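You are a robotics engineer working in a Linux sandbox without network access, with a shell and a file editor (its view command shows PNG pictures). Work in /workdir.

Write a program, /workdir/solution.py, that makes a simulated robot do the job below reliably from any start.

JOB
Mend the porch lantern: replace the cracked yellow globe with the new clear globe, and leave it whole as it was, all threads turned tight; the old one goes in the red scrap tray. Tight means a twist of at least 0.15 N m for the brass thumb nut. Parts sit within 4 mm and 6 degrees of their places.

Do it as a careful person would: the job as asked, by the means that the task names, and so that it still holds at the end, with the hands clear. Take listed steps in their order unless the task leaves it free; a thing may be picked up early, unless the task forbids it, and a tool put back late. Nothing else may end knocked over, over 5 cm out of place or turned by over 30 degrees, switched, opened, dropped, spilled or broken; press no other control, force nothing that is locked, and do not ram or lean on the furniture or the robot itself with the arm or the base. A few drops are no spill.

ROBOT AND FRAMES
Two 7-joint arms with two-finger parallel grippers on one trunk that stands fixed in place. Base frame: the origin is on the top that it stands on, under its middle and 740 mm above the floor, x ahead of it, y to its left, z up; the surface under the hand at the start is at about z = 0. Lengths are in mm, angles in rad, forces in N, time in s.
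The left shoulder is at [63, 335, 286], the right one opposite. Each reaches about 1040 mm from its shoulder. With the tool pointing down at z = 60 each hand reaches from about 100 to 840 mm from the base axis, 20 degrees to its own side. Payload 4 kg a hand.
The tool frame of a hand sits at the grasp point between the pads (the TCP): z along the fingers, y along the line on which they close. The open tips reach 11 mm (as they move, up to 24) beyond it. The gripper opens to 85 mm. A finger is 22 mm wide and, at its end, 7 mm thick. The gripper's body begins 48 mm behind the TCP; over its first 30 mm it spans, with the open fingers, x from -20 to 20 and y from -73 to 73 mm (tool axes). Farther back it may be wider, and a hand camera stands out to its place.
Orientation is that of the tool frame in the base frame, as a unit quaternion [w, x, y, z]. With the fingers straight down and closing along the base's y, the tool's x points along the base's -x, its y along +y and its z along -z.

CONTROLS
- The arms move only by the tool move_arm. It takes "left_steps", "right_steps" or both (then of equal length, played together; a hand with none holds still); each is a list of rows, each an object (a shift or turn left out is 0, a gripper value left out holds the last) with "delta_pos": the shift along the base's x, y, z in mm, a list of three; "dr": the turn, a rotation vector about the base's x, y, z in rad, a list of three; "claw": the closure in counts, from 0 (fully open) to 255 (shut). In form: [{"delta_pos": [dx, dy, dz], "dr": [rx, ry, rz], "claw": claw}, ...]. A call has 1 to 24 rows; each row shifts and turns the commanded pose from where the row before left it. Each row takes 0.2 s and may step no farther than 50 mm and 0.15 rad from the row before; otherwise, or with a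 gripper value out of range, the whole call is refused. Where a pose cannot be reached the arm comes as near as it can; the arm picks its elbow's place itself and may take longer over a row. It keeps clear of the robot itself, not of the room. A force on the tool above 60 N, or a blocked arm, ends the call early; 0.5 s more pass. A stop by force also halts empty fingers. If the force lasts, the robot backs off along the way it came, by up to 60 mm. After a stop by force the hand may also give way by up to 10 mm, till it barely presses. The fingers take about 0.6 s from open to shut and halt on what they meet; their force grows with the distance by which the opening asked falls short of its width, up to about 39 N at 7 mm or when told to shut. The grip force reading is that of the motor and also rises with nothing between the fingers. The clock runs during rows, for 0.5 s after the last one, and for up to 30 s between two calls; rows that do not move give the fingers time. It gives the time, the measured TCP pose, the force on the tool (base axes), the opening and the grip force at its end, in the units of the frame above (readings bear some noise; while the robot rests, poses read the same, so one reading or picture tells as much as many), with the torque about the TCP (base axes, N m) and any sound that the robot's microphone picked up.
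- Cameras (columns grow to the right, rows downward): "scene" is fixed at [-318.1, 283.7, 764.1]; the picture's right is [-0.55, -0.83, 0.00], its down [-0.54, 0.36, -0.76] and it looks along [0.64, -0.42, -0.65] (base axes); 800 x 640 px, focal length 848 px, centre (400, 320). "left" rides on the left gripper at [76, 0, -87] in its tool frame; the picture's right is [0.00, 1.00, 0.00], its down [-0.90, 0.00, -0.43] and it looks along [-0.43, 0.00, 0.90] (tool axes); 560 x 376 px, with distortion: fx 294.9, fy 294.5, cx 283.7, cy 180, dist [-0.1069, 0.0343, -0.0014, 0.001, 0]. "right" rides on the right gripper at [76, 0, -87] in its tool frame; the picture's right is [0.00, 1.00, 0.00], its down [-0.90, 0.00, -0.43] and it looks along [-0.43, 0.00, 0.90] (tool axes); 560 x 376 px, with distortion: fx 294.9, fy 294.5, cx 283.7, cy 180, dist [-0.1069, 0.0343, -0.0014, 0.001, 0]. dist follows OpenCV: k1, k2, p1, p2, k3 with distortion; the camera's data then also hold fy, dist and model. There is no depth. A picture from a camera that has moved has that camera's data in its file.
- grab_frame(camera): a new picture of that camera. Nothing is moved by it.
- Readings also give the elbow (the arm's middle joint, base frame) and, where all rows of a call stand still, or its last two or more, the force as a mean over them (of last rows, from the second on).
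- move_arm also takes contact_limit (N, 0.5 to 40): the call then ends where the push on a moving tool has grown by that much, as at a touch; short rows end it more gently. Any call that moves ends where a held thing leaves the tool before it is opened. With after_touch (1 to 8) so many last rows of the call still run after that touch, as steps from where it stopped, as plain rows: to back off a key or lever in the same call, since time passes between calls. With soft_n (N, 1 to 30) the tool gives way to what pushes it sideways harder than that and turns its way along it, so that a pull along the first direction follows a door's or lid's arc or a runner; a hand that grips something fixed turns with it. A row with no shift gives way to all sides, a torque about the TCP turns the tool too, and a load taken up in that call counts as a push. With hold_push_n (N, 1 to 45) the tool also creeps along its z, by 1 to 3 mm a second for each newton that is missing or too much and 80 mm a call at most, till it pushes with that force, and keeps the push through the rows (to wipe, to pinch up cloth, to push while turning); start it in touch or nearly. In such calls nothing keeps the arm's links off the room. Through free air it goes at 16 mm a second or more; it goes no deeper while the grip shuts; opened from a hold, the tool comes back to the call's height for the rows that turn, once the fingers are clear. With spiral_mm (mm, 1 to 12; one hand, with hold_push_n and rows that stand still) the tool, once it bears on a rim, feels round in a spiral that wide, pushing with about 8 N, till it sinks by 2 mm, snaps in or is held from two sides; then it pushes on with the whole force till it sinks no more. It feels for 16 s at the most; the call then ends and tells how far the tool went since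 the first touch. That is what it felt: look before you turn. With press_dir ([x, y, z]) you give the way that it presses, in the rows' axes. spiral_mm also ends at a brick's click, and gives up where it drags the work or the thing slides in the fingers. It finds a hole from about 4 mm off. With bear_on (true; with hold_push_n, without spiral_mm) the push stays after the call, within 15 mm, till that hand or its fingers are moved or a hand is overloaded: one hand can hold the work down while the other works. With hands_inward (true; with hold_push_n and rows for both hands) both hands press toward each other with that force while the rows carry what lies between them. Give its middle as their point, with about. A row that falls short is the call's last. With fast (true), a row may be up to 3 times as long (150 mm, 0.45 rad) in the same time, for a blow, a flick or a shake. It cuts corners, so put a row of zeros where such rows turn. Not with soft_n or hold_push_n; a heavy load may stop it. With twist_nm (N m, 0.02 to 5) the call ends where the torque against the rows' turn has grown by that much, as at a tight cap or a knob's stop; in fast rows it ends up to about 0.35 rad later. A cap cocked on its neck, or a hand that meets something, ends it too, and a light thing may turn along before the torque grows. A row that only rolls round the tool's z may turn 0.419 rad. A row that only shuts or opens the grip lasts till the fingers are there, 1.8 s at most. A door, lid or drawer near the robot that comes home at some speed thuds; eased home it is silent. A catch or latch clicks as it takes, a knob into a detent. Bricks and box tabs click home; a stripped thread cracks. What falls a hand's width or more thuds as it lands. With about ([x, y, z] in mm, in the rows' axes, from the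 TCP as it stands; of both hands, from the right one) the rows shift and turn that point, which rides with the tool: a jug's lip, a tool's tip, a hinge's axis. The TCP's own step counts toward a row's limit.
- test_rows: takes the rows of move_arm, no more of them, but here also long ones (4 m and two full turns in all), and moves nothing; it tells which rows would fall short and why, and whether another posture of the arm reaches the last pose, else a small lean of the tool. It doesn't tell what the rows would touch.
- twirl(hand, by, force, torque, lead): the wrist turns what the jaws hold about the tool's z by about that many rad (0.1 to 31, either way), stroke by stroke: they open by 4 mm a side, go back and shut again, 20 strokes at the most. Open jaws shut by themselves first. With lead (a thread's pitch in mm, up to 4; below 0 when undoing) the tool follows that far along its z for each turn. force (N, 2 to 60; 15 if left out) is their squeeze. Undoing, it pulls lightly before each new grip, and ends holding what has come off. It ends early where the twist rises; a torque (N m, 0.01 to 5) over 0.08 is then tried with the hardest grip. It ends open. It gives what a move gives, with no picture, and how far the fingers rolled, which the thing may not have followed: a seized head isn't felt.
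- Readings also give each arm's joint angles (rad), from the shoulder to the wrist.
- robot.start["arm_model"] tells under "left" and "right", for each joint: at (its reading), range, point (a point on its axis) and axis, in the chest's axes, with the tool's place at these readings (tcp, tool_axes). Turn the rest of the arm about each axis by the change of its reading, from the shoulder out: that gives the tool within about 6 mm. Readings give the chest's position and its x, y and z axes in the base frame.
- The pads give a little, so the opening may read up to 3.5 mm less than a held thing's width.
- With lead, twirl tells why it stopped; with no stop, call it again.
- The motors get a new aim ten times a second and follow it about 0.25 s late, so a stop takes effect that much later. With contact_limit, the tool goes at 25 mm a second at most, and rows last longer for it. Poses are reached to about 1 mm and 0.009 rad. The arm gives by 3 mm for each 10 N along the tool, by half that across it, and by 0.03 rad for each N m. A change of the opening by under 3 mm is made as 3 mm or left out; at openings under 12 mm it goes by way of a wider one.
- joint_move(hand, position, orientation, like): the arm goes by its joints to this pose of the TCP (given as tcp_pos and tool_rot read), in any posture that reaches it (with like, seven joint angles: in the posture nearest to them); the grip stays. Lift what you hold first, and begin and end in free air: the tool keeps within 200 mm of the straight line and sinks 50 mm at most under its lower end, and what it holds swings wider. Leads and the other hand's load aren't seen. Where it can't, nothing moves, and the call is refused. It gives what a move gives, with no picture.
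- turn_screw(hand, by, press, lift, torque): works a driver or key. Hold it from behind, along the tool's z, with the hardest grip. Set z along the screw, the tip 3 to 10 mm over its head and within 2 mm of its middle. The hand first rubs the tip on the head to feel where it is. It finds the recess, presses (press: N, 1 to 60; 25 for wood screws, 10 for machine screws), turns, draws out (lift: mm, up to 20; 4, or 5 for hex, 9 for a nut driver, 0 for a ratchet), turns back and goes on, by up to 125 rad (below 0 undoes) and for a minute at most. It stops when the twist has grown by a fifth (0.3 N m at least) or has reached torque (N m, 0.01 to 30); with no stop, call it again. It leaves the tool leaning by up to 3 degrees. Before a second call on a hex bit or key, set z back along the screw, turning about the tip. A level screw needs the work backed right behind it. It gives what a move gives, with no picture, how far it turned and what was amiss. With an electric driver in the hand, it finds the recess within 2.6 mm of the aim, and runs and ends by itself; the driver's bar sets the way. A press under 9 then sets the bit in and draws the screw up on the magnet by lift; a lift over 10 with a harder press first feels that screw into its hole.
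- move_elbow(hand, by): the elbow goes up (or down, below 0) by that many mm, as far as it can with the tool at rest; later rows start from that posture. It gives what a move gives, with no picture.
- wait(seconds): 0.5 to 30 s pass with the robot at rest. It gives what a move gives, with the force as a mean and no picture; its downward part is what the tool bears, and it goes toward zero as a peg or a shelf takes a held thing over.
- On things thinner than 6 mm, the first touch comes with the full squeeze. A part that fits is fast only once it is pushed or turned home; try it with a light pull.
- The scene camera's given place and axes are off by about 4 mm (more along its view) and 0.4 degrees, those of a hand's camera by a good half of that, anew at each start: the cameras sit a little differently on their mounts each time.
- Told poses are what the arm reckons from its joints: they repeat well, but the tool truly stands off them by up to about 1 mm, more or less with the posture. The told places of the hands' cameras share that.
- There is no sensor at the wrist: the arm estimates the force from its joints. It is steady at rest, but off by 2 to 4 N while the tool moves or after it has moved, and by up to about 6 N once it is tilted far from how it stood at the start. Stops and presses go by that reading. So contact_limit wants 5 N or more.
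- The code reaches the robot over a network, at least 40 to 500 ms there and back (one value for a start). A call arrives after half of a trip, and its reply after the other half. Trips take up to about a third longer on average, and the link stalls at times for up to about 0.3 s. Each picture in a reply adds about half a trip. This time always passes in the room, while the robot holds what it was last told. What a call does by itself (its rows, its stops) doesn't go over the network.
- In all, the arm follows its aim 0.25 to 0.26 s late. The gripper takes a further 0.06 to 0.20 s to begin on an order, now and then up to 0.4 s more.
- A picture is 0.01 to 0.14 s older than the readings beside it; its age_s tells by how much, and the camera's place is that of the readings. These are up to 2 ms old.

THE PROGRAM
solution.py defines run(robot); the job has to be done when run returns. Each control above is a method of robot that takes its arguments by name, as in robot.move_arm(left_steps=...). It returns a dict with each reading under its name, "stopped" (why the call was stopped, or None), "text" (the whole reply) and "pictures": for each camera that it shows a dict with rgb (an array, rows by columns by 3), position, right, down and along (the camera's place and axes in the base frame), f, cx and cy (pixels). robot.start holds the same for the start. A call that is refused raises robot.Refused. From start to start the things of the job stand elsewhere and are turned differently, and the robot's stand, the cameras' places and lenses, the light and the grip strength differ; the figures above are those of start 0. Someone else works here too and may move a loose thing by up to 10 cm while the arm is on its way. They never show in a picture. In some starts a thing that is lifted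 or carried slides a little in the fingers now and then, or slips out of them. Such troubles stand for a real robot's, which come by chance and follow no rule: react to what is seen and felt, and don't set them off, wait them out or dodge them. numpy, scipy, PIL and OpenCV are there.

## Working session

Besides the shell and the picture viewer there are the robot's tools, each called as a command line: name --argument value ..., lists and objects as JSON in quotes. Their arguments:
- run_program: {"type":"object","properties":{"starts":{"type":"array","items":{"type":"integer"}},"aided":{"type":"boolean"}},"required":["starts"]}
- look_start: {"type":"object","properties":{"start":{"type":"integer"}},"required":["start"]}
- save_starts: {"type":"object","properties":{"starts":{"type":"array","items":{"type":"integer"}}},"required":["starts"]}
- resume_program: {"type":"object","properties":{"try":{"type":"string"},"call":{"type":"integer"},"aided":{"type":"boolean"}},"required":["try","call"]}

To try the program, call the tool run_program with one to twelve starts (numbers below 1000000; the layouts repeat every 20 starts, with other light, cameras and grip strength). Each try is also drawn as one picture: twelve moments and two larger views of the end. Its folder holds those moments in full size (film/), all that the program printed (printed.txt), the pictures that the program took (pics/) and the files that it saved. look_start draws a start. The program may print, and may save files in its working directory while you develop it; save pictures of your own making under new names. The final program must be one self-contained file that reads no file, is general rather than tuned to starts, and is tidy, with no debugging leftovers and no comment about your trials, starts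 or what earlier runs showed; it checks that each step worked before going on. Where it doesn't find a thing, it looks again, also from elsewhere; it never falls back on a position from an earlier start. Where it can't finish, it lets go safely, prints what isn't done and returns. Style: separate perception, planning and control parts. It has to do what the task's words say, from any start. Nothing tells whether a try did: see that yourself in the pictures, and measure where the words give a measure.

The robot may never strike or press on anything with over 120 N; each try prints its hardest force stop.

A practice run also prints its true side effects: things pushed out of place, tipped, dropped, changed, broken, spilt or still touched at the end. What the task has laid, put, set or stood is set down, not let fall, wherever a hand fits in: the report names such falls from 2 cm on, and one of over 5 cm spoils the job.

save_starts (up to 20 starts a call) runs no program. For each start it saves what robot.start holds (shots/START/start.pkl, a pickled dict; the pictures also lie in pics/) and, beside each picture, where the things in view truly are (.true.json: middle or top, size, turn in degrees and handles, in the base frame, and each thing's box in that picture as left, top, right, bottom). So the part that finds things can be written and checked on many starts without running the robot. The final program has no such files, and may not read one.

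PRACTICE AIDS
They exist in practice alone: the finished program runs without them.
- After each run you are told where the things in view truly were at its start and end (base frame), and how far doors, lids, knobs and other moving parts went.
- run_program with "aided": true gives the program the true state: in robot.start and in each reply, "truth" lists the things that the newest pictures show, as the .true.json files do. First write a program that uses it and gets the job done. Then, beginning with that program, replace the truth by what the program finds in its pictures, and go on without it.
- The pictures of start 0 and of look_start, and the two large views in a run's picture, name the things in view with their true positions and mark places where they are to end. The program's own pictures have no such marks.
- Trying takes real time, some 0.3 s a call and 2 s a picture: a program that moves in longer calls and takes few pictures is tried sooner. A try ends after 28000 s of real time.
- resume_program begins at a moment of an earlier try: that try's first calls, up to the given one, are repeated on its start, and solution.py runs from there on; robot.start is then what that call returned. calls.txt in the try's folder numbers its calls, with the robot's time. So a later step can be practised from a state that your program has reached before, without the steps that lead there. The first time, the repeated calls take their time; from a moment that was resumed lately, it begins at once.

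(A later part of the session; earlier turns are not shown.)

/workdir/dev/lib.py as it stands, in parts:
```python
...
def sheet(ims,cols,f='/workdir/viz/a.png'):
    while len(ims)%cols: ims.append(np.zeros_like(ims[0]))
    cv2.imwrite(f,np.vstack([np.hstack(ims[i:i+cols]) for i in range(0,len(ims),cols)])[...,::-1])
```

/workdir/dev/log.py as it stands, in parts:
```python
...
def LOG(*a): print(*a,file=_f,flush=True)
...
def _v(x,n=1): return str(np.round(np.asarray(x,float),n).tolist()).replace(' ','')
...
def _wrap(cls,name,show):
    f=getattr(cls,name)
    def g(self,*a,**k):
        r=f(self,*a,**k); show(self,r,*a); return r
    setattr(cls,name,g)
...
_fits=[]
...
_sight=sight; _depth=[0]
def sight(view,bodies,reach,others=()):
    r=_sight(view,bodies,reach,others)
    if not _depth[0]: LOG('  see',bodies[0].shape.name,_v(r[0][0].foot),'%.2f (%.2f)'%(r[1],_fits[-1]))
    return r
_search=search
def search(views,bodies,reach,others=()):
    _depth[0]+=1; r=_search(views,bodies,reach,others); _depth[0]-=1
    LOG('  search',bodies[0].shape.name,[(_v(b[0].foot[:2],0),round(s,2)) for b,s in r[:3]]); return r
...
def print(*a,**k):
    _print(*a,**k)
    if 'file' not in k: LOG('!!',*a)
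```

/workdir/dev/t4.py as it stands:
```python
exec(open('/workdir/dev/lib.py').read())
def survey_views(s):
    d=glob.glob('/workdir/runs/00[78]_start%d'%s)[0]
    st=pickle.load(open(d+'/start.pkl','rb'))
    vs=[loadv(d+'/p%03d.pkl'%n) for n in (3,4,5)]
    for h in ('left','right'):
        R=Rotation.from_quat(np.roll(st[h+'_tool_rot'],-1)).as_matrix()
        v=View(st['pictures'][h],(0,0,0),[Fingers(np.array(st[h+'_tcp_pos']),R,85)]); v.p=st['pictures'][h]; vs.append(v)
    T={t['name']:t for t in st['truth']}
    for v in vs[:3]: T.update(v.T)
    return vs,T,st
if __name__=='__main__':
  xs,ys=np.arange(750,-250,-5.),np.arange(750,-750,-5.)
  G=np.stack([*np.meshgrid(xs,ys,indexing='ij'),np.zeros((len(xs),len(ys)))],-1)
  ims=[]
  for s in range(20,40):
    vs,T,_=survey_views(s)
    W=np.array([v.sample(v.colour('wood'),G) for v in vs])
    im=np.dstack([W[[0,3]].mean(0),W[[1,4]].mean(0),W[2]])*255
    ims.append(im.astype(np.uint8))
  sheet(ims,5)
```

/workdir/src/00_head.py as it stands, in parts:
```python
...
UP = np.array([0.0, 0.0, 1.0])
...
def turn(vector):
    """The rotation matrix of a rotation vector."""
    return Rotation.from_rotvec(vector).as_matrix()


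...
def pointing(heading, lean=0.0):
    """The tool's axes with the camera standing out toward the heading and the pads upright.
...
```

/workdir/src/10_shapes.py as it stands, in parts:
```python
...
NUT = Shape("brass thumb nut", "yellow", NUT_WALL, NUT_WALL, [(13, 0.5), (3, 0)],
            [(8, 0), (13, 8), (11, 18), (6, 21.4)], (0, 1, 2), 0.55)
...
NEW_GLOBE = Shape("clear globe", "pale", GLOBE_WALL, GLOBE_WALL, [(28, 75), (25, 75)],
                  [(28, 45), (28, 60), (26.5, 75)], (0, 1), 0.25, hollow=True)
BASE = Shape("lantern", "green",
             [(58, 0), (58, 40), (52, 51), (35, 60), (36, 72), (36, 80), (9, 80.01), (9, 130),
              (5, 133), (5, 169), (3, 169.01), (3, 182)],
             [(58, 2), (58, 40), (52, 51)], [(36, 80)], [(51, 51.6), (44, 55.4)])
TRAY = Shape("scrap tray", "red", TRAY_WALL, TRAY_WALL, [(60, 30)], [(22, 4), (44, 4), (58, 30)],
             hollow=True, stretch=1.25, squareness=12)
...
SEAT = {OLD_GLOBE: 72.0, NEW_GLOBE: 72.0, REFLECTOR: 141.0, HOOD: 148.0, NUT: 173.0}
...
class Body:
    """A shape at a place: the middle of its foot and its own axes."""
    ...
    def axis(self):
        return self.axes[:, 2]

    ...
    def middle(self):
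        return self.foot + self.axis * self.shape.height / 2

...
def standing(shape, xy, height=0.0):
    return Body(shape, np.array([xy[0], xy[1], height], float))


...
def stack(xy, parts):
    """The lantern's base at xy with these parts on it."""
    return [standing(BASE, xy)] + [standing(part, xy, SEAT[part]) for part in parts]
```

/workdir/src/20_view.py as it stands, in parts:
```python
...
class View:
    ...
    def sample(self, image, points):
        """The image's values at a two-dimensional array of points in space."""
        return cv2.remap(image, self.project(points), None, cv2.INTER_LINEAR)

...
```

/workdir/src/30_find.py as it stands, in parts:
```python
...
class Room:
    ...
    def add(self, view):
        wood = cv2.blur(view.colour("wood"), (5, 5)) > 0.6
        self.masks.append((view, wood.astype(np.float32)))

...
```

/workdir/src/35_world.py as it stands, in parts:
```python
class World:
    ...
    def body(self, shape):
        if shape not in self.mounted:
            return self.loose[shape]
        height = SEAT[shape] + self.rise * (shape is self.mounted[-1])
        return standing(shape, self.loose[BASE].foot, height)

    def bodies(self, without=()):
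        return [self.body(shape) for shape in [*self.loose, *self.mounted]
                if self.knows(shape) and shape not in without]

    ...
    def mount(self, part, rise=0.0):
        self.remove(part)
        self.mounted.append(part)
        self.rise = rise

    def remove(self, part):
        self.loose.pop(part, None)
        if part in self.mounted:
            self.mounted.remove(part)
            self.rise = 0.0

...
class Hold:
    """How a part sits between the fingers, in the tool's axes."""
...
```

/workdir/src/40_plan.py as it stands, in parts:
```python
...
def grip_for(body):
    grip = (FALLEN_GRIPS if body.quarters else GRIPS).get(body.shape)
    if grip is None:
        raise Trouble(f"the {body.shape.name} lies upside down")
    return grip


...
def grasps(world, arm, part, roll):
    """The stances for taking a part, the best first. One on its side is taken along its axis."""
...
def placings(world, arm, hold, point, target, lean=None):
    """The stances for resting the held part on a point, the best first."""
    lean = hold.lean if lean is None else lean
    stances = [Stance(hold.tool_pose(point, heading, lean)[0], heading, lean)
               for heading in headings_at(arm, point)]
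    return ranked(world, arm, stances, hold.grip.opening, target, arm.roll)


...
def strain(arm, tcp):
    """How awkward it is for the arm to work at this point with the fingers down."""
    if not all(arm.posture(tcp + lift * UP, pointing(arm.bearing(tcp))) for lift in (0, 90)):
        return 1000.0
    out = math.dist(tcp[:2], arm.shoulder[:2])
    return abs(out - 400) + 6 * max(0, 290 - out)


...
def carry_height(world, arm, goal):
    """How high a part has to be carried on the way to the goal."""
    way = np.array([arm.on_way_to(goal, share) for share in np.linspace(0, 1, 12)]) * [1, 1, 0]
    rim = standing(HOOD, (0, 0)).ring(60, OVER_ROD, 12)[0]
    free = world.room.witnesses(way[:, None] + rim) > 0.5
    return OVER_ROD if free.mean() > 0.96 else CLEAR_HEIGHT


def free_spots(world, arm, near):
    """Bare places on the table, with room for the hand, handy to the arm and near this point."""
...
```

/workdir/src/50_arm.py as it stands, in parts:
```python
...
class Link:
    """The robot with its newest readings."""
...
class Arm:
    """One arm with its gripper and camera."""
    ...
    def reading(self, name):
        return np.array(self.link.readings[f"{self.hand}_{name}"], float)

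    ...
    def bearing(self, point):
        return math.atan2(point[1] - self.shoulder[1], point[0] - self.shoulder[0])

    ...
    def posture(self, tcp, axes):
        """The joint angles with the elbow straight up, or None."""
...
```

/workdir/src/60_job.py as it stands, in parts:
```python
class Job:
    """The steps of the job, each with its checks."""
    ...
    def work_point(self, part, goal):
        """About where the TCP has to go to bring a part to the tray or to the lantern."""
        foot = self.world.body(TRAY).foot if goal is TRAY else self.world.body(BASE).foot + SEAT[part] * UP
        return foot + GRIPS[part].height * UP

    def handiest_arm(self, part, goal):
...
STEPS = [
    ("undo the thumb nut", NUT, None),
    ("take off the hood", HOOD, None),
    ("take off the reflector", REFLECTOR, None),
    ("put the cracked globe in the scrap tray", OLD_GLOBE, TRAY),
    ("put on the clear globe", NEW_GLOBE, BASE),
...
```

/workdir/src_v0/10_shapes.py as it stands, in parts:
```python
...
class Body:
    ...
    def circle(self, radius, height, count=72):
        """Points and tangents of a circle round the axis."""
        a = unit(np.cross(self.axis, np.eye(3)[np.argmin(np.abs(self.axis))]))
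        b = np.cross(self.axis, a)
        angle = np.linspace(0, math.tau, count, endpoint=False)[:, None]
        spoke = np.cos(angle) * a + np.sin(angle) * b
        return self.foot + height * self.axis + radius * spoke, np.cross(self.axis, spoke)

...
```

```bash
cd /workdir && cat src/60_job.py
```

```text
class Job:
    """The steps of the job, each with its checks."""

    STROKE = 5.4            # one turn of the wrist, centred on the arm's bearing
    PUSH = 12.0             # presses the lantern on the table so that it does not turn along
    TORQUE = 0.3            # twice what counts as tight
    # The foot's height from which a part has to be exactly over the rod, and how high over its
    # seat it may seem to stop when it is home.
    THREADING = {NEW_GLOBE: (88, 4.5), REFLECTOR: (178, 4.5), HOOD: (166, 4.5), NUT: (186, 7.7)}

    def __init__(self, robot):
        self.link = Link(robot)
        self.arms = [Arm(self.link, hand, robot.start["arm_model"][hand]) for hand in ("left", "right")]
        self.world = World(np.array([(0, 0), *(arm.shoulder[:2] for arm in self.arms)]))
        self.arm = None         # the arm at work
        self.hold = None
        self.fitted = set()     # the parts that have been put back and checked
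        self.regrips = 0        # how often the nut has been taken anew
        self.misses = 0         # how often the fingers have missed the present part

    # ---- Getting about ----

    def held(self):
        return [self.hold.placed(self.arm.tcp, self.arm.axes)] if self.hold else []

    def use(self, arm):
        if arm is not self.arm:
            self.rest()
            self.arm = arm

    def rest(self):
        if self.arm and math.dist(self.arm.tcp, self.arm.rest_place) > 10:
            self.arm.rise(CLEAR_HEIGHT + 70)
            self.arm.rest()

    def travel(self, point, heading, lean=0.0):
        """Go to above a point, high enough to pass over everything on the way."""
        arm, axes = self.arm, pointing(heading, lean)
        height = CLEAR_HEIGHT + 25
        if self.hold:
            upright = max(abs(lean), abs(arm.lean), abs(self.hold.lean)) < 0.2
            height = carry_height(self.world, arm, point) if upright else CLEAR_HEIGHT
            height += self.hold.grip.height
        goal = within_reach(arm, np.array([*point[:2], height]), axes)
        for other in self.arms:
            nearness = min(math.dist(other.rest_place[:2], (goal - back * axes[:, 2])[:2])
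                           for back in (0, arm.wrist))
            if other is not arm and nearness < 240:
                other.make_way()
        arm.rise(height)
        if math.dist(goal, arm.aim) > 40 or np.abs(axes - arm.aim_axes).max() > 0.1:
            arm.jump(goal, axes)

    def go_over(self, stances):
        """Travel to above the first of the stances that the arm can go down into."""
        tried = []
        for stance in stances:
            if len(tried) < 4 and all(np.abs(stance.axes - other.axes).max() > 0.4 for other in tried):
                tried.append(stance)
                self.travel(stance.tcp, stance.heading, stance.lean)
                if self.arm.can_reach(stance.tcp):
                    return stance
        raise Trouble(f"the {self.arm.hand} hand has no room there")

    # ---- Finding things ----

    def overview(self):
        """Views of the whole table, from both hands at rest and from the scene camera."""
        self.rest()
        for arm in self.arms:
            arm.rest()
        scene = self.link.call("grab_frame", camera="scene")["pictures"]["scene"]
        return [View(scene)] + [arm.look() for arm in self.arms]

    def outlooks(self):
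        """Ever new sets of views: the overview first, then from above one place after another."""
        yield self.overview()
        for y in (-150, 150, -400, 400):
            if not self.hold:
                self.use(min(self.arms, key=lambda arm: abs(arm.shoulder[1] - y)))
            views = []
            for roll in (-0.8, 0.8):
                self.travel(np.array([330, y, 0]), self.arm.bearing((330, y)) + roll)
                views.append(self.arm.look())
            yield views

    def find(self, *shapes):
        """Make sure that the places of these things are known."""
        outlooks = self.outlooks()
        while missing := [shape for shape in shapes if not self.world.knows(shape)]:
            views = next(outlooks, None)
            if views is None:
                raise Trouble(f"the {missing[0].name} is nowhere to be seen")
            for shape in missing:
                if not self.world.knows(shape):
                    self.world.discover(views, shape)

    def survey(self):
        views = self.overview()
        for view in views + [View(self.link.robot.start["pictures"][arm.hand]) for arm in self.arms]:
            self.world.room.add(view)
        for shape in (BASE, TRAY, NEW_GLOBE):
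            self.world.discover(views, shape)
        self.find(BASE, TRAY, NEW_GLOBE)

    def still_there(self, shape, reach, view=None):
        """Look at a thing anew. Tells whether it is within reach of where it was, and rests alike."""
        before = self.world.body(shape)
        if not self.world.track(view or self.arm.look(), shape, reach, self.held()):
            return False
        now = self.world.body(shape)
        return math.dist(before.middle, now.middle) < 1.5 * reach and before.quarters == now.quarters

    def approach(self, shape, plan, opening=None):
        """Come over a thing, looking twice on the way down, since it may have been moved.

        The plan gives the stances for the work there, from where the thing is thought to be.
        """
        arm = self.arm
        for _ in range(5):
            self.find(shape)
            self.use(arm)
            place = self.world.body(shape).middle
            heading = next((s.heading for s in plan() if not s.lean), arm.bearing(place))
            self.travel(place, heading)
            if not self.still_there(shape, 22):
                continue
            stance = self.go_over(plan())
            hover = LANTERN_HOVER if self.world.group(shape)[0] is BASE else stance.tcp[2] + 65
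            hover += 55 * (shape is TRAY)
            arm.move(np.array([*stance.tcp[:2], hover]), stance.axes, opening=opening)
            if self.still_there(shape, 7):
                return stance
        raise Trouble(f"the {shape.name} does not stay where it is seen")

    def over_lantern(self, roll):
        """The stance just above the rod, with the wrist at this roll."""
        place = self.world.body(BASE).foot + LANTERN_HOVER * UP
        return [Stance(place, self.arm.bearing(place) + roll)]

    def calibrate(self):
        """Find how the hand's camera sits, from two opposite looks at the lantern."""
        arm, world, sightings = self.arm, self.world, []
        self.approach(BASE, lambda: self.over_lantern(math.pi - self.STROKE / 2), 60)
        group = world.group(BASE)
        for second in (False, True):
            if second:
                arm.jump(arm.aim, pointing(arm.heading - math.pi))
            view = arm.look()
            found, rating = fit(view, [world.body(shape) for shape in group],
                                shifts(*np.diag([11, 11, 7])), world.bodies(group))
            if rating < World.SURE:
                raise Trouble("the lantern is not clear in the picture")
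            sightings.append((found[0].foot, view.axes))
        xy, offset = camera_error(sightings)
        if np.linalg.norm(offset) > 10:
            raise Trouble("two looks at the lantern do not agree")
        world.put(standing(BASE, xy))
        arm.camera_offset, arm.calibrated = offset, True

    # ---- Taking and putting ----

    def shut(self, part, grip, rows=()):
        self.arm.play([*rows, self.arm.claw(grip.squeeze)])
        if not self.arm.holds(grip.width):
            self.misses += 1
            raise Trouble(f"the fingers did not close on the {part.name}")

    def reach_for(self, part, roll=None):
        """Bring the open fingers down round a part and close them; on the rod, at this roll."""
        arm, world = self.arm, self.world

        def plan():
            if roll is not None:
                return self.over_lantern(roll)
            return grasps(world, arm, part, self.STROKE / 2 if part is NUT else 0.0)

        stance = self.approach(part, plan, grip_for(world.body(part)).opening)
        body = world.body(part)
        if body.quarters == 1:
            # Go by the axis as it is now seen, in the sense nearer to the hand's heading.
            yaw = math.atan2(body.axis[1], body.axis[0])
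            stance.heading += np.clip(wrap(2 * (yaw - stance.heading)) / 2, -0.15, 0.15)
            world.put(resting(part, body.middle, 1, stance.heading))
        stance, grip = grasp(body, stance.heading, stance.lean), grip_for(body)
        top = max(body.middle[2] * 2 - body.bottom, BASE.height * (part in world.mounted))
        arm.move(np.array([*stance.tcp[:2], top + 32]), stance.axes, opening=grip.opening)
        if arm.lower(stance.tcp[2]) and arm.tcp[2] > stance.tcp[2] + 2.5:
            raise Trouble(f"the fingers met something beside the {part.name}")
        arm.centre(stance.tcp[:2], 0.8)
        self.shut(part, grip)

    def take_hold(self, part):
        body = self.world.body(part)
        self.hold = Hold(body, grip_for(body), self.arm.tcp, self.arm.axes)
        self.world.remove(part)

    def pick(self, part):
        on_lantern = part in self.world.mounted
        if part is NUT and on_lantern:
            self.unscrew()
        else:
            self.reach_for(part)
            self.take_hold(part)
        self.arm.rise(self.hold.grip.height + (OVER_ROD if on_lantern else 30), stride=12)
        self.check_hold()

    def check_hold(self):
        if not self.arm.holds(self.hold.grip.width):
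            raise Trouble(f"the {self.hold.shape.name} has left the fingers")

    def look_at_hold(self):
        """Look how the part sits in the fingers. Gives the view and whether the part has slid."""
        self.check_hold()
        view = self.arm.look()
        return view, self.hold.follow(view, self.arm.tcp, self.arm.axes)

    def let_go(self, hover):
        grip, self.hold = self.hold.grip, None
        self.arm.set_opening(grip.opening)
        self.arm.rise(self.arm.tcp[2] + 12, stride=6)
        self.arm.rise(hover)

    def set_down(self, point):
        """From above it, rest the held part on this point and see that it stays there."""
        arm, part = self.arm, self.hold.shape
        self.look_at_hold()
        lean, quarters = nearest_upright(self.hold)
        tcp, axes = self.hold.tool_pose(point, arm.heading, lean)
        arm.move(tcp + (45 if point[2] else 25) * UP, axes)
        for _ in range(2):
            touched = arm.lower(tcp[2] - 10)
            self.check_hold()
            if arm.tcp[2] < tcp[2] + 2.5:
                break
        if not touched or arm.tcp[2] > tcp[2] + 14:
            raise Trouble(f"the {part.name} did not meet the surface where it should")
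        self.world.put(resting(part, point, quarters, arm.heading))
        self.let_go(tcp[2] + 65)
        if not self.world.track(arm.look(), part, 12):
            raise Trouble(f"the {part.name} is not seen where it was put")

    def park(self):
        """Set the held part down on a free place, as near to upright as can be."""
        near = self.world.body(BASE).foot if self.world.knows(BASE) else self.arm.tcp
        lean, _ = nearest_upright(self.hold)
        for spot in free_spots(self.world, self.arm, near):
            stances = placings(self.world, self.arm, self.hold, spot, self.hold.shape, lean)
            if stances and stances[0].cost < 8:
                self.go_over(stances)
                return self.set_down(spot)
        raise Trouble("there is no free place on the table")

    def scrap(self):
        def floor():
            return self.world.body(TRAY).foot + TRAY_FLOOR * UP

        self.approach(TRAY, lambda: placings(self.world, self.arm, self.hold, floor(), TRAY))
        self.set_down(floor())

    def aim_at_rod(self, heading):
        """Hover with the held part over the rod, and see how both stand."""
        arm, part = self.arm, self.hold.shape
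        aside = pointing(heading)[:, 0] * (-40 if part is HOOD else 0)
        for _ in range(4):
            arm.move(*self.hold.tool_pose(self.world.body(BASE).foot + OVER_ROD * UP + aside, heading))
            view, slid = self.look_at_hold()
            if slid and part is NUT and self.regrips < 2:
                self.regrips += 1
                raise Trouble("the nut has slid in the fingers")
            if self.still_there(BASE, 7, view):
                arm.move(*self.hold.tool_pose(self.world.body(BASE).foot + (OVER_ROD - 6) * UP, heading))
                return
            if not self.world.knows(BASE):
                break
        raise Trouble("the lantern is not where it was")

    def mount(self):
        """Slide the held part down over the rod till it is home."""
        arm, world, part = self.arm, self.world, self.hold.shape
        narrow, play = self.THREADING[part]
        self.find(BASE)
        if part is NUT:
            stances = self.over_lantern(self.STROKE / 2)
        else:
            stances = placings(world, arm, self.hold, world.body(BASE).foot + SEAT[part] * UP, BASE)
        heading = self.go_over(stances).heading
        for _ in range(2 if part is NUT else 3):
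            self.aim_at_rod(heading)
            tcp, _ = self.hold.tool_pose(world.body(BASE).foot + SEAT[part] * UP, heading)
            if not arm.lower(tcp[2] - SEAT[part] + narrow):
                arm.centre(tcp[:2])
            touched = arm.lower(tcp[2] - 5)
            for _ in range(2):
                self.check_hold()
                if touched and arm.tcp[2] > tcp[2] + play:
                    arm.feel_for_hole()
            self.check_hold()
            if touched and arm.tcp[2] < tcp[2] + play:
                break
            arm.rise(tcp[2] - SEAT[part] + OVER_ROD, stride=12)
        else:
            raise Trouble(f"the {part.name} does not go over the rod")
        if part is NUT:
            self.hold = None
            world.mount(NUT, THREAD_START - SEAT[NUT])
            return self.screw_on()
        world.mount(part)
        self.let_go(LANTERN_HOVER)
        self.check_fitted(part)

    def check_fitted(self, part):
        view = self.arm.look()
        if not (self.still_there(BASE, 7, view) and self.world.shows(view, part)):
            raise Trouble(f"the {part.name} is not seen on its seat")
        self.fitted.add(part)

    # ---- The thread ----

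    def regrip_nut(self, roll):
        """Open a little, roll the wrist back to this angle from the bearing and take the nut anew."""
        arm, grip = self.arm, GRIPS[NUT]
        tcp = self.world.body(NUT).foot + grip.height * UP
        rows = [arm.claw(grip.width + 10), *arm.rows_to(tcp + 1.5 * UP), *arm.rows_round(roll - arm.roll)]
        if arm.play(rows):
            raise Trouble("the hand met something beside the nut")
        self.shut(NUT, grip, arm.rows_to(tcp))

    def turn_nut(self, angle, torque=None, stride=0.41):
        turned, stopped = self.arm.screw(angle, self.PUSH, torque, stride)
        rise = self.world.rise + math.copysign(turned, angle) / math.tau * THREAD_PITCH
        self.world.rise = float(np.clip(rise, 0, THREAD_START - SEAT[NUT]))
        return turned, stopped

    def unscrew(self):
        """Turn the nut off its thread and end holding it."""
        self.reach_for(NUT, -self.STROKE / 2)
        to_go = (THREAD_START - SEAT[NUT] - self.world.rise) / THREAD_PITCH * math.tau + 3.5
        for _ in range(14):
            to_go -= self.turn_nut(self.STROKE)[0]
            if to_go < 0 and self.nut_comes_off():
                return
            self.regrip_nut(-self.STROKE / 2)
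        raise Trouble("the nut does not come off")

    def nut_comes_off(self):
        """Lift the nut a little and see whether the lantern stays behind."""
        arm, hood = self.arm, self.world.body(HOOD)
        low, rise = arm.tcp[2], self.world.rise
        self.take_hold(NUT)
        arm.rise(low + 9, stride=4)
        self.check_hold()
        spans = shifts([4, 0, 0], [0, 4, 0], [0, 0, 6])
        (seen,), _ = fit(arm.look(), [hood.shifted(4 * UP)], spans, self.held())
        if seen.foot[2] < hood.foot[2] + 4:
            return True
        arm.lower(low)
        self.hold = None
        self.world.mount(NUT, rise)
        return False

    def screw_on(self):
        """Run the nut, held on the rod, down its thread and turn it tight."""
        for _ in range(16):
            stopped = self.turn_nut(-self.STROKE, self.TORQUE)[1]
            if stopped and self.nut_resists():
                if self.world.rise < 2:
                    break
                # It binds too early, so it sits askew: back it off and begin anew.
                self.regrip_nut(-self.STROKE / 2)
                self.turn_nut(self.STROKE)
            self.regrip_nut(self.STROKE / 2)
        else:
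            raise Trouble("the nut does not come tight")
        self.world.rise = 0.0
        self.arm.set_opening(GRIPS[NUT].opening)
        self.arm.rise(LANTERN_HOVER, stride=15)
        self.check_fitted(NUT)

    def nut_resists(self):
        """Whether the nut takes the full torque once more, slowly and in a fresh grip."""
        self.regrip_nut(max(self.arm.roll, -1.5))
        return self.turn_nut(-0.6, self.TORQUE, stride=0.04)[1]

    # ---- The order of things ----

    def is_done(self, part, goal):
        if goal is BASE:
            return part in self.fitted
        return part in self.world.loose and self.world.in_tray(part) == (goal is TRAY)

    def work_point(self, part, goal):
        """About where the TCP has to go to bring a part to the tray or to the lantern."""
        foot = self.world.body(TRAY).foot if goal is TRAY else self.world.body(BASE).foot + SEAT[part] * UP
        return foot + GRIPS[part].height * UP

    def handiest_arm(self, part, goal):
        body = self.world.body(part)

        def cost(arm):
            stances = grasps(self.world, arm, part, 0.0)
            if not stances:
                return math.inf
            taking = min(strain(arm, body.middle + 20 * UP), 500) + 10 * stances[0].cost
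            return max(taking, strain(arm, self.work_point(part, goal))) + 120 * (arm is not self.arm)

        costs = [cost(arm) for arm in self.arms]
        if math.isinf(min(costs)):
            self.world.ruled_out.append(self.world.loose.pop(self.world.group(part)[0]))
            raise Trouble(f"no hand gets at the {part.name}")
        return self.arms[np.argmin(costs)]

    def attempt(self, part, goal):
        """One try at bringing a part to the lantern, to the tray or, with no goal, aside."""
        if not self.hold:
            self.find(BASE, part, goal or BASE)
            if self.is_done(part, goal):
                return None
            self.use(self.handiest_arm(part, goal))
            if not self.arm.calibrated:
                self.calibrate()
            if part is NUT and goal is BASE and part in self.world.mounted:
                self.reach_for(NUT, self.STROKE / 2)
                return self.screw_on()
            self.pick(part)
        # A part that is held aslant, or by an arm that falls short of the goal, is parked first.
        aslant = abs(self.hold.lean) > (0.1 if part is NUT else 0.35)
        if goal is None or aslant or strain(self.arm, self.work_point(part, goal)) >= 1000:
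            return self.park()
        return self.mount() if goal is BASE else self.scrap()

    def recover(self, part):
        """Get the hand free after a step has failed, and see what has become of the part."""
        arm, world = self.arm, self.world
        if self.hold and arm.holds(self.hold.grip.width):
            arm.rise(OVER_ROD + self.hold.grip.height, stride=12)
            self.park()
            return
        lost, self.hold = self.hold, None
        at_rod = world.knows(BASE) and math.dist(arm.tcp[:2], world.body(BASE).foot[:2]) < 60
        world.fallen.add(part)
        arm.set_opening(max(arm.opening, GRIPS[part].opening))
        arm.rise(min(arm.tcp[2] + 40, CLEAR_HEIGHT), stride=12)
        arm.rise(CLEAR_HEIGHT + 25)
        if part not in world.loose and (lost or at_rod):
            world.remove(part)
            if at_rod and self.misses < 2:
                self.travel(world.body(BASE).foot, arm.heading)
                arm.move(world.body(BASE).foot + (LANTERN_HOVER + 15) * UP)
                world.discover_on_rod(arm.look(), part)

    def bring(self, part, goal):
        self.misses = 0
        for _ in range(12):
            try:
                self.attempt(part, goal)
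            except Trouble as trouble:
                print(f"Trying again: {trouble}.")
                try:
                    self.recover(part)
                except Trouble as further:
                    print(f"Also, {further}.")
            if self.is_done(part, goal):
                return
        raise Trouble(f"the {part.name} could not be brought to its place")

    def stand_down(self):
        """Set down whatever is still held and take the hands away."""
        steps = [lambda: self.hold and self.recover(self.hold.shape), self.rest]
        for step in steps + [arm.rest for arm in self.arms]:
            try:
                step()
            except Trouble as trouble:
                print(f"While standing down, {trouble}.")


STEPS = [
    ("undo the thumb nut", NUT, None),
    ("take off the hood", HOOD, None),
    ("take off the reflector", REFLECTOR, None),
    ("put the cracked globe in the scrap tray", OLD_GLOBE, TRAY),
    ("put on the clear globe", NEW_GLOBE, BASE),
    ("put the reflector back", REFLECTOR, BASE),
    ("put the hood back", HOOD, BASE),
    ("screw the thumb nut tight", NUT, BASE),
]


def run(robot):
    job, steps = Job(robot), list(STEPS)
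    try:
        job.survey()
        while steps:
            job.bring(*steps[0][1:])
            steps.pop(0)
        print("The lantern is mended.")
    except Trouble as trouble:
        print(f"Stopped: {trouble}. Not done: {'; '.join(step[0] for step in steps)}.")
    job.stand_down()
```

```bash
cd /workdir && cat dev/log.py dev/lib.py dev/x1.py dev/t8.py; ls dev runs | head -100; nproc
```

```text
import pickle as _pk, time as _tm, traceback as _tb
_t0=_tm.time(); TR={}; _n=[0,0]; _f=open('log.txt','w')
def LOG(*a): print(*a,file=_f,flush=True)
_SH={'lantern base':'base','brass thumb nut':'nut','lantern hood':'hood','clear globe':'new','cracked yellow globe':'old','red scrap tray':'tray'}
_last={}
def tr():
    out=[]
    for n,t in TR.items():
        if 'centre' in t and 'leaflet' not in n:
            s='%s%s/%d/%d'%(_SH.get(n,n),str([int(v) for v in t['centre']]).replace(' ',''),t['yaw'],t['tilt'])
            if _last.get(n)!=s: out.append(s); _last[n]=s
    return ' '.join(out)
def _v(x,n=1): return str(np.round(np.asarray(x,float),n).tolist()).replace(' ','')
_call=Link.call
def _logged(self,control,**a):
    _n[1]+=1
    try: r=_call(self,control,**a)
    except Trouble as e: LOG('#%d'%_n[1],e); raise
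    for t in r.get('truth') or []: TR[t['name']]=t
    if control=='grab_frame':
        c=a['camera']; p=dict(r['pictures'][c]); p['truth']=r.get('truth'); s=self.readings
        if c!='scene':
            p.update(tcp=np.array(s[c+'_tcp_pos']),R=Rotation.from_quat(np.roll(s[c+'_tool_rot'],-1)).as_matrix(),opening=s[c+'_opening'])
            p['offset']=[x.camera_offset for x in _J[0].arms if x.hand==c][0]
        _pk.dump(p,open('p%03d.pkl'%_n[1],'wb')); LOG('#%d P%s'%(_n[1],c[0]),tr())
    elif control=='test_rows':
        if 'would fall short' in r['text']: LOG('#%d test'%_n[1],r['text'][:200])
    else:
        h=a.get('hand') or ('left' if 'left_steps' in a else 'right')
        R=Rotation.from_quat(np.roll(r[h+'_tool_rot'],-1)).as_matrix()
        ex=[l[:230] for l in r['text'].split('\n') if l and not l.startswith(('time_s','left_','right_','chest')) and 'joints allow' not in l]
        ex=[l.replace('the force on the tool changed by as much as was asked','TOUCH').replace('the torque grew by the amount asked','TWIST').split('; the commanded')[0].replace('stopped in row ','r').replace(' (left hand):','').replace(' (right hand):','') for l in ex]
        o=' '.join('%s=%s'%(k[:2],v) for k,v in a.items() if k not in('left_steps','right_steps','hand','position','orientation','like','press_dir'))
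        t=math.degrees(math.hypot(*R[:2,2]))
        LOG('#%d %.0fs %s%s'%(_n[1],r['time_s'],h[0],control[0]),_v(r[h+'_tcp_pos']),'h%.2f'%math.atan2(R[1,0],R[0,0])+(' t%.0f'%t if t>1 else ''),'F'+_v(r[h+'_force'],0).replace('.0',''),'T%.2f'%r[h+'_torque'][2],'o%.1f/%d'%(r[h+'_opening'],round(r[h+'_finger_force'])),'q%.1f,%.1f'%(r[h+'_joint angles'][2],r[h+'_joint angles'][6]),o,'; '.join(ex))
    return r
Link.call=_logged
_J=[]
def _wrap(cls,name,show):
    f=getattr(cls,name)
    def g(self,*a,**k):
        r=f(self,*a,**k); show(self,r,*a); return r
    setattr(cls,name,g)
_wrap(Job,'__init__',lambda s,r,*a:_J.append(s))
_wrap(Job,'calibrate',lambda s,r:LOG('  CAL',_v(s.world.body(BASE).foot),_v(s.arm.camera_offset)))
_wrap(Job,'bring',lambda s,r,p,g:LOG('== DONE',p.name,g and g.name,'real %d'%(_tm.time()-_t0)))
_wrap(Hold,'__init__',lambda s,r,*a:LOG('  HOLD',_v(s.part.foot),'bias',_v(s.bias)))
_wrap(Hold,'follow',lambda s,r,*a:LOG('  FOLLOW',r,_v(s.part.foot),'tilt %.0f'%math.degrees(math.asin(s.part.axis[0])),_fits[-2:]))
_fits=[]
_fit=fit
def fit(*a,**k):
    r=_fit(*a,**k); _fits.append(round(r[1],2)); return r
_sight=sight; _depth=[0]
def sight(view,bodies,reach,others=()):
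    r=_sight(view,bodies,reach,others)
    if not _depth[0]: LOG('  see',bodies[0].shape.name,_v(r[0][0].foot),'%.2f (%.2f)'%(r[1],_fits[-1]))
    return r
_search=search
def search(views,bodies,reach,others=()):
    _depth[0]+=1; r=_search(views,bodies,reach,others); _depth[0]-=1
    LOG('  search',bodies[0].shape.name,[(_v(b[0].foot[:2],0),round(s,2)) for b,s in r[:3]]); return r
_print=print
def print(*a,**k):
    _print(*a,**k)
    if 'file' not in k: LOG('!!',*a)
import glob,pickle
src=''.join(open(f).read() for f in sorted(glob.glob('/workdir/src/*.py')))
exec(compile(src,'sol','exec'))
def loadv(f,offset=(0,0,0)):
    p=pickle.load(open(f,'rb'))
    bl=[Fingers(p['tcp'],p['R'],p['opening'])] if 'tcp' in p else []
    v=View(p,offset,bl); v.p=p; v.T={t['name']:t for t in (p.get('truth') or [])}
    return v
def draw(v,bodies,others=(),half=None,out=360,label=''):
    m=Match(v,bodies,others,bodies[0].foot); uv=v.project(m.arms+m.pivot)
    if len(uv)==0: uv=v.project(bodies[0].foot[None])
    c=(uv.min(0)+uv.max(0))/2; half=half or max(20,(uv.max(0)-uv.min(0)).max()*0.62); s=out/2/half
    A=np.array([[s,0,out/2-s*c[0]],[0,s,out/2-s*c[1]]],float)
    im=cv2.warpAffine(np.ascontiguousarray(v.p['rgb']),A,(out,out),flags=cv2.INTER_CUBIC)
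    for q in (uv-c)*s+out/2: cv2.circle(im,(int(q[0]*8),int(q[1]*8)),8,(255,0,255),-1,cv2.LINE_AA,3)
    cv2.putText(im,label,(4,14),0,0.45,(255,255,0),1,cv2.LINE_AA)
    return im
def sheet(ims,cols,f='/workdir/viz/a.png'):
    while len(ims)%cols: ims.append(np.zeros_like(ims[0]))
    cv2.imwrite(f,np.vstack([np.hstack(ims[i:i+cols]) for i in range(0,len(ims),cols)])[...,::-1])
_run=run
def run(robot):
    _run(robot)
    j=_J[0]
    if not getattr(j,'tight',False) or int(j.world.body(BASE).foot[0]/20)%2: return
    LOG('EXTRA'); A=j.arm
    j.reach_for(NUT,1.0)
    for tw in (0.2,0.3,0.45,0.6,0.8,1.1):
        j.shut(NUT); j.link.call('wait',seconds=1); LOG('SCREW',tw,A.screw(-0.4,25,tw,0.04)); j.link.call('wait',seconds=1); A.look()
        A.play([A.claw(36)]+A.rows_to(j.world.body(NUT).foot+27.5*UP)); A.move(j.world.body(NUT).foot+27.5*UP)
    j.rest()
__name__='x'
exec(open('/workdir/dev/t4.py').read())
import types
ims=[]
xs,ys=np.arange(650,-150,-4.),np.arange(650,-650,-4.)
G=np.stack([*np.meshgrid(xs,ys,indexing='ij'),np.zeros((len(xs),len(ys)))],-1)
def px(p): return (int((650-p[1])/4),int((650-p[0])/4))
for s in range(20,40):
    vs,T,st=survey_views(s); link=Link(types.SimpleNamespace(start=st)); arms=[Arm(link,h,st['arm_model'][h]) for h in('left','right')]
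    w=World()
    for v in vs: w.room.add(v)
    w.loose[BASE]=standing(BASE,T['lantern hood']['centre']); w.loose[NEW_GLOBE]=standing(NEW_GLOBE,T['clear globe']['centre'])
    w.loose[TRAY]=Body(TRAY,np.array([*T['scrap']['top'][:2],0.]),turn(UP*np.radians(T['scrap']['yaw'])))
    im=np.ascontiguousarray(vs[2].sample(vs[2].p['rgb'],G)); L=w.body(BASE).foot
    def hand(tcp,h,col):
        R=pointing_down(h); cv2.line(im,px(tcp-73*R[:,1]),px(tcp+73*R[:,1]),col,2); cv2.line(im,px(tcp),px(tcp+100*R[:,0]),col,2)
    A=best_arm(arms,[L+200*UP],None); out=A.hand[0]
    for p in (NUT,HOOD,REFLECTOR):
        w.remove(p); sp=free_spot(w,A,L); h=headings(w,A,sp+30*UP,50,p)[0]; w.loose[p]=standing(p,sp); cv2.circle(im,px(sp),int(p.radius/4),(0,255,0),1); hand(sp,h,(0,255,255))
    for p,goal in ((OLD_GLOBE,TRAY),(NEW_GLOBE,BASE)):
        A=best_arm(arms,[w.body(p).foot+70*UP,w.body(goal).foot+(74 if goal is TRAY else 142)*UP],A); out+=A.hand[0]
        t=w.body(p).foot+70*UP; h=headings(w,A,t,76,p)[0]; hand(t,h,(255,255,0)); out+='%.1f '%crowding(w,t,h,76,p)
        w.remove(p)
        if goal is TRAY: t=w.body(TRAY).foot+74*UP; h=headings(w,A,t,76,TRAY)[0]; hand(t,h,(255,0,255)); out+='%.1f '%crowding(w,t,h,76,TRAY); w.loose[p]=standing(p,t,4)
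    cv2.putText(im,'%d %s'%(s,out),(4,14),0,0.45,(255,255,255),1,cv2.LINE_AA); ims.append(im)
sheet(ims,5)
dev:
chk.py
ctx.sh
e1.py
e2.py
e3.py
e4.py
e5.py
e6.py
lib.py
log.py
mont.py
prof.py
pv.py
sl.sh
t1.py
t10.py
t11.py
t2.py
t3.py
t4.py
t5.py
t6.py
t7.py
t8.py
t9.py
x1.py
xlib.py

runs:
002_start0
003_start0
004_start0
004_start2
004_start8
005_start0
005_start14
005_start2
006_start0
006_start10
006_start12
006_start2
006_start6
006_start8
007_start20
007_start21
007_start22
007_start23
007_start24
007_start25
007_start26
007_start27
007_start28
007_start29
007_start30
007_start31
008_start32
008_start33
008_start34
008_start35
008_start36
008_start37
008_start38
008_start39
009_start12
009_start40
009_start41
009_start43
009_start44
009_start47
009_start54
009_start6
2
```

```bash
cd /workdir && cat dev/t4.py dev/t6.py dev/t9.py dev/t10.py dev/pv.py dev/ctx.sh; ls shots | head -50; ls shots/20
```

```text
exec(open('/workdir/dev/lib.py').read())
def survey_views(s):
    d=glob.glob('/workdir/runs/00[78]_start%d'%s)[0]
    st=pickle.load(open(d+'/start.pkl','rb'))
    vs=[loadv(d+'/p%03d.pkl'%n) for n in (3,4,5)]
    for h in ('left','right'):
        R=Rotation.from_quat(np.roll(st[h+'_tool_rot'],-1)).as_matrix()
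        v=View(st['pictures'][h],(0,0,0),[Fingers(np.array(st[h+'_tcp_pos']),R,85)]); v.p=st['pictures'][h]; vs.append(v)
    T={t['name']:t for t in st['truth']}
    for v in vs[:3]: T.update(v.T)
    return vs,T,st
if __name__=='__main__':
  xs,ys=np.arange(750,-250,-5.),np.arange(750,-750,-5.)
  G=np.stack([*np.meshgrid(xs,ys,indexing='ij'),np.zeros((len(xs),len(ys)))],-1)
  ims=[]
  for s in range(20,40):
    vs,T,_=survey_views(s)
    W=np.array([v.sample(v.colour('wood'),G) for v in vs])
    im=np.dstack([W[[0,3]].mean(0),W[[1,4]].mean(0),W[2]])*255
    ims.append(im.astype(np.uint8))
  sheet(ims,5)
__name__='x'
exec(open('/workdir/dev/t4.py').read())
import time,sys
for s in range(20,40):
    vs,T,_=survey_views(s); t0=time.time(); out=[]; others=[]
    for name,bodies in (('lantern hood',stack((200,0),[OLD_GLOBE,HOOD,NUT])),('scrap',[standing(TRAY,(200,0))]),('clear globe',[standing(NEW_GLOBE,(200,0))])):
        f=search(vs[:3],bodies,560,others); c=np.array((T[name].get('centre') or T[name]['top'])[:2])
        out.append('%s e%s %s'%(name[-4:],(f[0][0][0].foot[:2]-c).round().astype(int),[round(x,2) for _,x in f[:3]])); others+=f[0][0]
    print(s,' | '.join(out),'%.1fs'%(time.time()-t0),flush=True)
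exec(open('/workdir/dev/lib.py').read())
import re,sys
NAMES={'brass thumb nut':NUT,'lantern hood':HOOD,'lantern reflector':REFLECTOR,'clear globe':NEW_GLOBE,'cracked yellow globe':OLD_GLOBE}
def holds(pat):
    for d in sorted(glob.glob('/workdir/runs/'+pat)):
        last=None; cur=None
        for l in open(d+'/log.txt'):
            m=re.match(r'#(\d+) P[lr]',l)
            if m: last=d+'/p%03d.pkl'%int(m[1])
            if l.startswith('  HOLD'):
                if cur: yield cur
                cur=[(last,eval(l.split()[1]))]
            if l.startswith('  FOLLOW'): cur.append((last,l.strip()))
        if cur: yield cur
def truth(p):
    best=None
    for t in p['truth'] or []:
        if t['name'] in NAMES:
            c=(np.array(t['centre'])-p['tcp'])@p['R']
            if math.hypot(*c[:2])<16 and 0<c[2]<50 and abs(p['opening']-GRIPS[NAMES[t['name']]].width)<4 and (best is None or c[2]<best[1][2]): best=(NAMES[t['name']],c,t['tilt'])
    return best
if __name__=='__main__':
  for h in holds(sys.argv[1]):
    for f,l in h[1:]:
        p=pickle.load(open(f,'rb')); t=truth(p)
        if t is None: continue
        d=t[1]+[0,0,t[0].height/2]-h[0][1]
        if 'True' in l or np.abs(d).max()>1.6 or t[2]>2: print(f[18:].replace('_start','').replace('.pkl',''),t[0].name[-9:],'true d',np.round(d,1),'tilt',t[2],'| ref',h[0][1],l[7:])
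__name__='x'
exec(open('/workdir/dev/t9.py').read())
from collections import defaultdict
R=defaultdict(list)
for h in holds('009*'):
    for i,(f,l) in enumerate(h):
        p=pickle.load(open(f,'rb')); t=truth(p)
        if t is None: continue
        v=loadv(f,p['offset']); S=t[0]; tcp,A=p['tcp'],p['R']; x,y,z=A.T
        if abs(A[2,2])<0.999: continue
        tr=t[1]+[0,0,S.height/2]
        g=Body(S,tcp+z*h[0][1][2])
        out=[]
        if S is NUT:
            for sh in (True,False):
                (b,),r=fit(v,[g],shifts(5*x,2*y),shiny=sh); e=(b.foot-tcp)@A-tr; out+=[e[0],e[1],r]
        else:
            (b,),r=fit(v,[g.shifted(2*z)],shifts(5*x,2*y,8*z)); e=(b.foot-tcp)@A-tr; out+=[*e,r]
            (b,),r=fit(v,[b],shifts(2*x,0.3*y,2*z)+tilts(0.35*y),pivot=tcp+16*z); e=(b.foot-tcp)@A-tr; out+=[e[0],e[2],np.degrees(b.axis@x),r]
        R[S.name].append((f[23+4:].replace('.pkl',''),i,out))
np.set_printoptions(suppress=True,linewidth=200)
for k,v in R.items():
    a=np.array([o for _,_,o in v]); print(k,len(a),'\n mean',a.mean(0).round(2),'\n std ',a.std(0).round(2),'\n min ',a.min(0).round(2),'\n max ',a.max(0).round(2))
    if k==NUT.name: print([(n,round(o[0],1),round(o[3],1)) for n,i,o in v])
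import sys; exec(open('/workdir/dev/lib.py').read())
ims=[]
for a in sys.argv[2:]:
    d,n=a.split(':'); f=glob.glob('/workdir/runs/%s/p%03d.pkl'%(d.replace('/','_start'),int(n)))[0]
    im=pickle.load(open(f,'rb'))['rgb']; im=cv2.resize(im,(560,376),interpolation=cv2.INTER_AREA) if im.shape[0]!=376 else im.copy()
    cv2.putText(im,a,(4,14),0,0.5,(255,255,0),1,cv2.LINE_AA); ims.append(im)
sheet(ims,int(sys.argv[1]))
#!/bin/bash
# ctx.sh run/start pattern before after [nth]
L=/workdir/runs/${1/\//_start}/log.txt; n=$(grep -n "$2" $L | sed -n "${5:-1}p" | cut -d: -f1); echo "--- $1"; sed -n "$((n-$3>0?n-$3:1)),$((n+$4))p" $L | sed 's/ F\[/ [/; s/  *$//' | cut -c1-${W:-170}
0
1
10
11
12
13
14
15
16
17
18
19
2
3
4
5
6
7
8
9ls: cannot access 'shots/20': No such file or directory
```

```bash
cd /workdir && python3 - <<'E'
s=open('dev/log.py').read()
s=s.replace("""    except Trouble as e: LOG('#%d'%_n[1],e); raise""","""    except Trouble as e: LOG('#%d'%_n[1],e,{k:_v(v,2) for k,v in a.items() if k in('position','like')}); raise""")
s=s.replace("""'q%.1f,%.1f'%(r[h+'_joint angles'][2],r[h+'_joint angles'][6])""","""'q%.1f,%.1f e%d'%(r[h+'_joint angles'][2],r[h+'_joint angles'][6],r[h+'_elbow'][2])""")
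s=s.replace("""LOG('  HOLD',_v(s.part.foot),'bias',_v(s.bias)))""","""LOG('  HOLD',_v(s.part.foot),'lean %.2f'%s.lean))""")
s=s.replace("""def sight(view,bodies,reach,others=()):
    r=_sight(view,bodies,reach,others)
    if not _depth[0]: LOG('  see',bodies[0].shape.name,_v(r[0][0].foot),'%.2f (%.2f)'%(r[1],_fits[-1]))""","""def sight(view,bodies,reach,others=(),fallen=False):
    r=_sight(view,bodies,reach,others,fallen); b=r[0][0]
    if not _depth[0]: LOG('  see',b.shape.name,_v(b.middle if b.quarters else b.foot),'%.2f'%r[1],'Q%d y%.2f'%(b.quarters,math.atan2(b.axis[1],b.axis[0])) if b.quarters else '')""")
s=s.replace("""def search(views,bodies,reach,others=()):
    _depth[0]+=1; r=_search(views,bodies,reach,others); _depth[0]-=1
    LOG('  search',bodies[0].shape.name,[(_v(b[0].foot[:2],0),round(s,2)) for b,s in r[:3]]); return r""","""def search(views,bodies,reach,others=(),fallen=False):
    _depth[0]+=1; r=_search(views,bodies,reach,others,fallen); _depth[0]-=1
    LOG('  search',bodies[0].shape.name,[(_v(b[0].middle[:2],0),b[0].quarters,round(s,2)) for b,s in r[:3]]); return r
_wrap(World,'discover_on_rod',lambda s,r,v,p:LOG('  ONROD',p.name,r,round(s.rise,1),_fits[-1]))
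_wrap(Job,'go_over',lambda s,r,st:LOG('  STANCE',_v(r.tcp),'h%.2f l%.2f c%.1f'%(r.heading,r.lean,r.cost)))""")
open('dev/log.py','w').write(s)
E
cat > dev/t12.py <<'E'
__name__='x'
exec(open('/workdir/dev/t4.py').read())
import types
vs,T,st=survey_views(20); link=Link(types.SimpleNamespace(start=st)); arms=[Arm(link,h,st['arm_model'][h]) for h in('left','right')]
np.set_printoptions(suppress=True,precision=2,linewidth=200)
def fk(h,q):
    m=st['arm_model'][h]; P=np.array(m['point'],float); A=np.array(m['axis'],float); t=np.array(m['tcp'],float); R=np.array(m['tool_axes'],float).T
    for i in range(7):
        S=turn(A[i]*(q[i]-m['at'][i])); p=P[i].copy()
        P[i+1:]=(P[i+1:]-p)@S.T+p; A[i+1:]=A[i+1:]@S.T; t=S@(t-p)+p; R=S@R
    C=np.array(st['chest axes']).T
    return C@t+st['chest position'],C@R
for a in arms:
    print(a.hand,a.shoulder,a.upper_arm,a.forearm,a.wrist); print(a.limits.T)
    print('self',fk(a.hand,a.reading('joint angles'))[0],a.tcp,np.abs(fk(a.hand,a.reading('joint angles'))[1]-a.axes).max())
    rng=np.random.default_rng(0); E=[]
    for k in range(2000):
        t=np.array([rng.uniform(100,600),rng.uniform(-500,500),rng.uniform(10,400)]); ax=pointing(a.bearing(t)+rng.uniform(-2.8,2.8),rng.choice([0,0,-0.7,-0.5,0.5,1.2]))
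        q=a.posture(t,ax)
        if q: p,R=fk(a.hand,q); E.append((np.linalg.norm(p-t),np.abs(R-ax).max()))
    print(len(E),np.max(E,0))
    aloft=a.shoulder + [510, math.copysign(110, a.shoulder[1]), 500]
    print('aloft',aloft,np.array(a.posture(aloft,pointing(a.bearing(aloft),1.4))),'rest',np.array(a.posture(a.rest_place, pointing(math.copysign(1.25, a.shoulder[1])))))
E
python3 dev/t12.py
```

```text
left [ 60.  330.  285.8] 420.8141038510948 314.4096690625147 309.50008077543373
[[-2.98 -2.13 -2.98  0.1  -2.98 -1.97 -2.98]
 [ 2.98  2.13  2.98  2.46  2.98  1.97  2.98]]
self [355.12 124.43 428.75] [355.  124.9 428.4] 0.0013283435291887016
1166 [1.57 0.  ]
aloft [570.  440.  785.8] [-0.21 -0.16  0.    1.28  0.    0.62 -0.  ] rest [-0.57 -0.1   0.    1.41  0.    1.83 -0.68]
right [  60.  -330.   285.8] 420.7920270157219 314.367014809124 309.50006462034867
[[-2.98 -2.13 -2.98  0.1  -2.98 -1.97 -2.98]
 [ 2.98  2.13  2.98  2.46  2.98  1.97  2.98]]
self [ 343.57 -152.58  433.83] [ 343.8 -152.7  433.3] 0.0013281915362365795
1179 [1596.16    2.  ]
aloft [ 570.  -440.   785.8] [ 0.21 -0.16  0.    1.28 -0.    0.62  0.  ] rest [ 0.57 -0.1   0.    1.41  0.    1.83  0.68]
```

```bash
cd /workdir && cat > dev/t8.py <<'E'
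__name__='x'
exec(open('/workdir/dev/t4.py').read())
import types,time
ims=[]
xs,ys=np.arange(650,-150,-4.),np.arange(650,-650,-4.)
G=np.stack([*np.meshgrid(xs,ys,indexing='ij'),np.zeros((len(xs),len(ys)))],-1)
def px(p): return (int((650-p[1])/4),int((650-p[0])/4))
for s in range(20,40):
    vs,T,st=survey_views(s); t0=time.time()
    J=Job(types.SimpleNamespace(start=st)); w=J.world
    for v in vs: w.room.add(v)
    w.loose[BASE]=standing(BASE,T['lantern hood']['centre']); w.loose[NEW_GLOBE]=standing(NEW_GLOBE,T['clear globe']['centre'])
    w.loose[TRAY]=Body(TRAY,np.array([*T['scrap']['top'][:2],0.]),turn(UP*np.radians(T['scrap']['yaw'])))
    im=np.ascontiguousarray(vs[2].sample(vs[2].p['rgb'],G)); L=w.body(BASE).foot
    def hand(st,col):
        R=st.axes; tcp=st.tcp; cv2.line(im,px(tcp-73*R[:,1]),px(tcp+73*R[:,1]),col,2); cv2.line(im,px(tcp),px(tcp+100*R[:,0]),col,2)
    out=''
    for _,p,goal in STEPS:
        A=J.arm=J.handiest_arm(p,goal); g=grasps(w,A,p,2.7 if p is NUT else 0)[0]; out+=' '+A.hand[0]+'%.0f'%g.cost+('L%.1f'%g.lean if g.lean else '')
        if p is NEW_GLOBE: hand(g,(255,255,0))
        b=w.body(p); H=Hold(b,grip_for(b),g.tcp,g.axes); w.remove(p); A.aim,A.aim_axes=g.tcp,g.axes
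        if strain(A,J.work_point(p,goal))>=1000: out+='FAR'
        if goal is None:
            for k,sp in enumerate(free_spots(w,A,L)):
                S=placings(w,A,H,sp,p,0.0)
                if S and S[0].cost<8: break
            else: out+='NOSPOT'
            out+='>%s%.0f'%('k%d:'%k if k else '',S[0].cost); w.put(standing(p,sp)); cv2.circle(im,px(sp),int(p.radius/4),(0,255,0),1); hand(S[0],(0,255,255))
        elif goal is TRAY:
            S=placings(w,A,H,w.body(TRAY).foot+4*UP,TRAY); hand(S[0],(255,0,255)); out+='>%.0f'%S[0].cost; w.put(standing(p,w.body(TRAY).foot))
        else:
            S=placings(w,A,H,L+SEAT[p]*UP,BASE); out+='>%.0f'%S[0].cost; w.mount(p)
        out+='H'*(carry_height(w,A,S[0].tcp)>OVER_ROD)
    print(s,out,'%.1fs'%(time.time()-t0),flush=True)
    cv2.putText(im,'%d'%s,(4,14),0,0.45,(255,255,255),1,cv2.LINE_AA); ims.append(im)
sheet(ims,5)
E
python3 dev/t8.py
```

```text
20  l3>0 l1>0H l1>0H l0>1H l0>0 l0>1H l0>1H l0>3 5.5s
21  l2>0 l2>0H l2>0 l1>1H l1>0 r0>3 l0>2H l0>2 6.7s
22  l1>0 l0>0H l0>0 l0>1H l0>0 r0>0 l0>0H r0>3 6.7s
23  l0>0 l0>0 l0>0 l0>6H r0>0 r0>0 l0>0 l0>0 7.9s
24  r1>0H r1>0H r0>0H r0>0H l0>0H l0>0H r0>1H r0>1H 7.8s
25  r2>0H r2>0H r1>0H r1>1 r1>1H r0>1H r0>2H r0>2H 6.8s
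26  l4>0H l2>0H l2>0H r2>1 r0>2 l0>2H r0>2H l0>4H 6.3s
27  r4>0H r4>0H r3>0H r4>0H l1>3H r0>3H r0>4H r0>4H 5.7s
28  r5>0H r4>0H r3>0H r2>1 r0>3 r0>3H r0>4H r0>5H 7.0s
29  l4>1 l3>0 l2>4H l2>1H l0>2H l4>3H l0>3 l1>3 6.1s
30  l2>0 l0>0H l0>1 l0>1H l2>0 r1>1 l0>0H l0>1 6.0s
31  l1>1H l1>0 l1>1 r1>0H l1>1H l0>1 l0>1 l1>1H 5.6s
32  r0>0H r2>0H r2>1H r2>0H r0>2H r1>2H r0>2H r0>0H 5.7s
33  l0>0 l1>0 l1>0H r0>1H r3>0 l0>1H l0>1 l0>0 5.4s
34  r7>0H r3>0H r3>1H r2>1H r3>3H r0>3H r0>3H r0>6H 6.2s
35  l3>0H l2>1 l1>0 l1>2H l0>1 l0>1 r1>3 l0>3H 5.2s
36  l4>0H l4>3H l2>0H l2>1H l2>1H l0>2H l2>4H l0>4H 5.4s
37  r4>0 r5>0 r4>0 r4>5H l3>4H r0>4 r0>5 r0>4 6.1s
38  l2>0H l1>0H l1>0H r0>0H r0>0H r0>2 l0>1H l0>2H 7.2s
39  r6>0H r4>5H r2>2H r4>1H r4>4H r2>3H r4>6H r0>6H 6.0s
```

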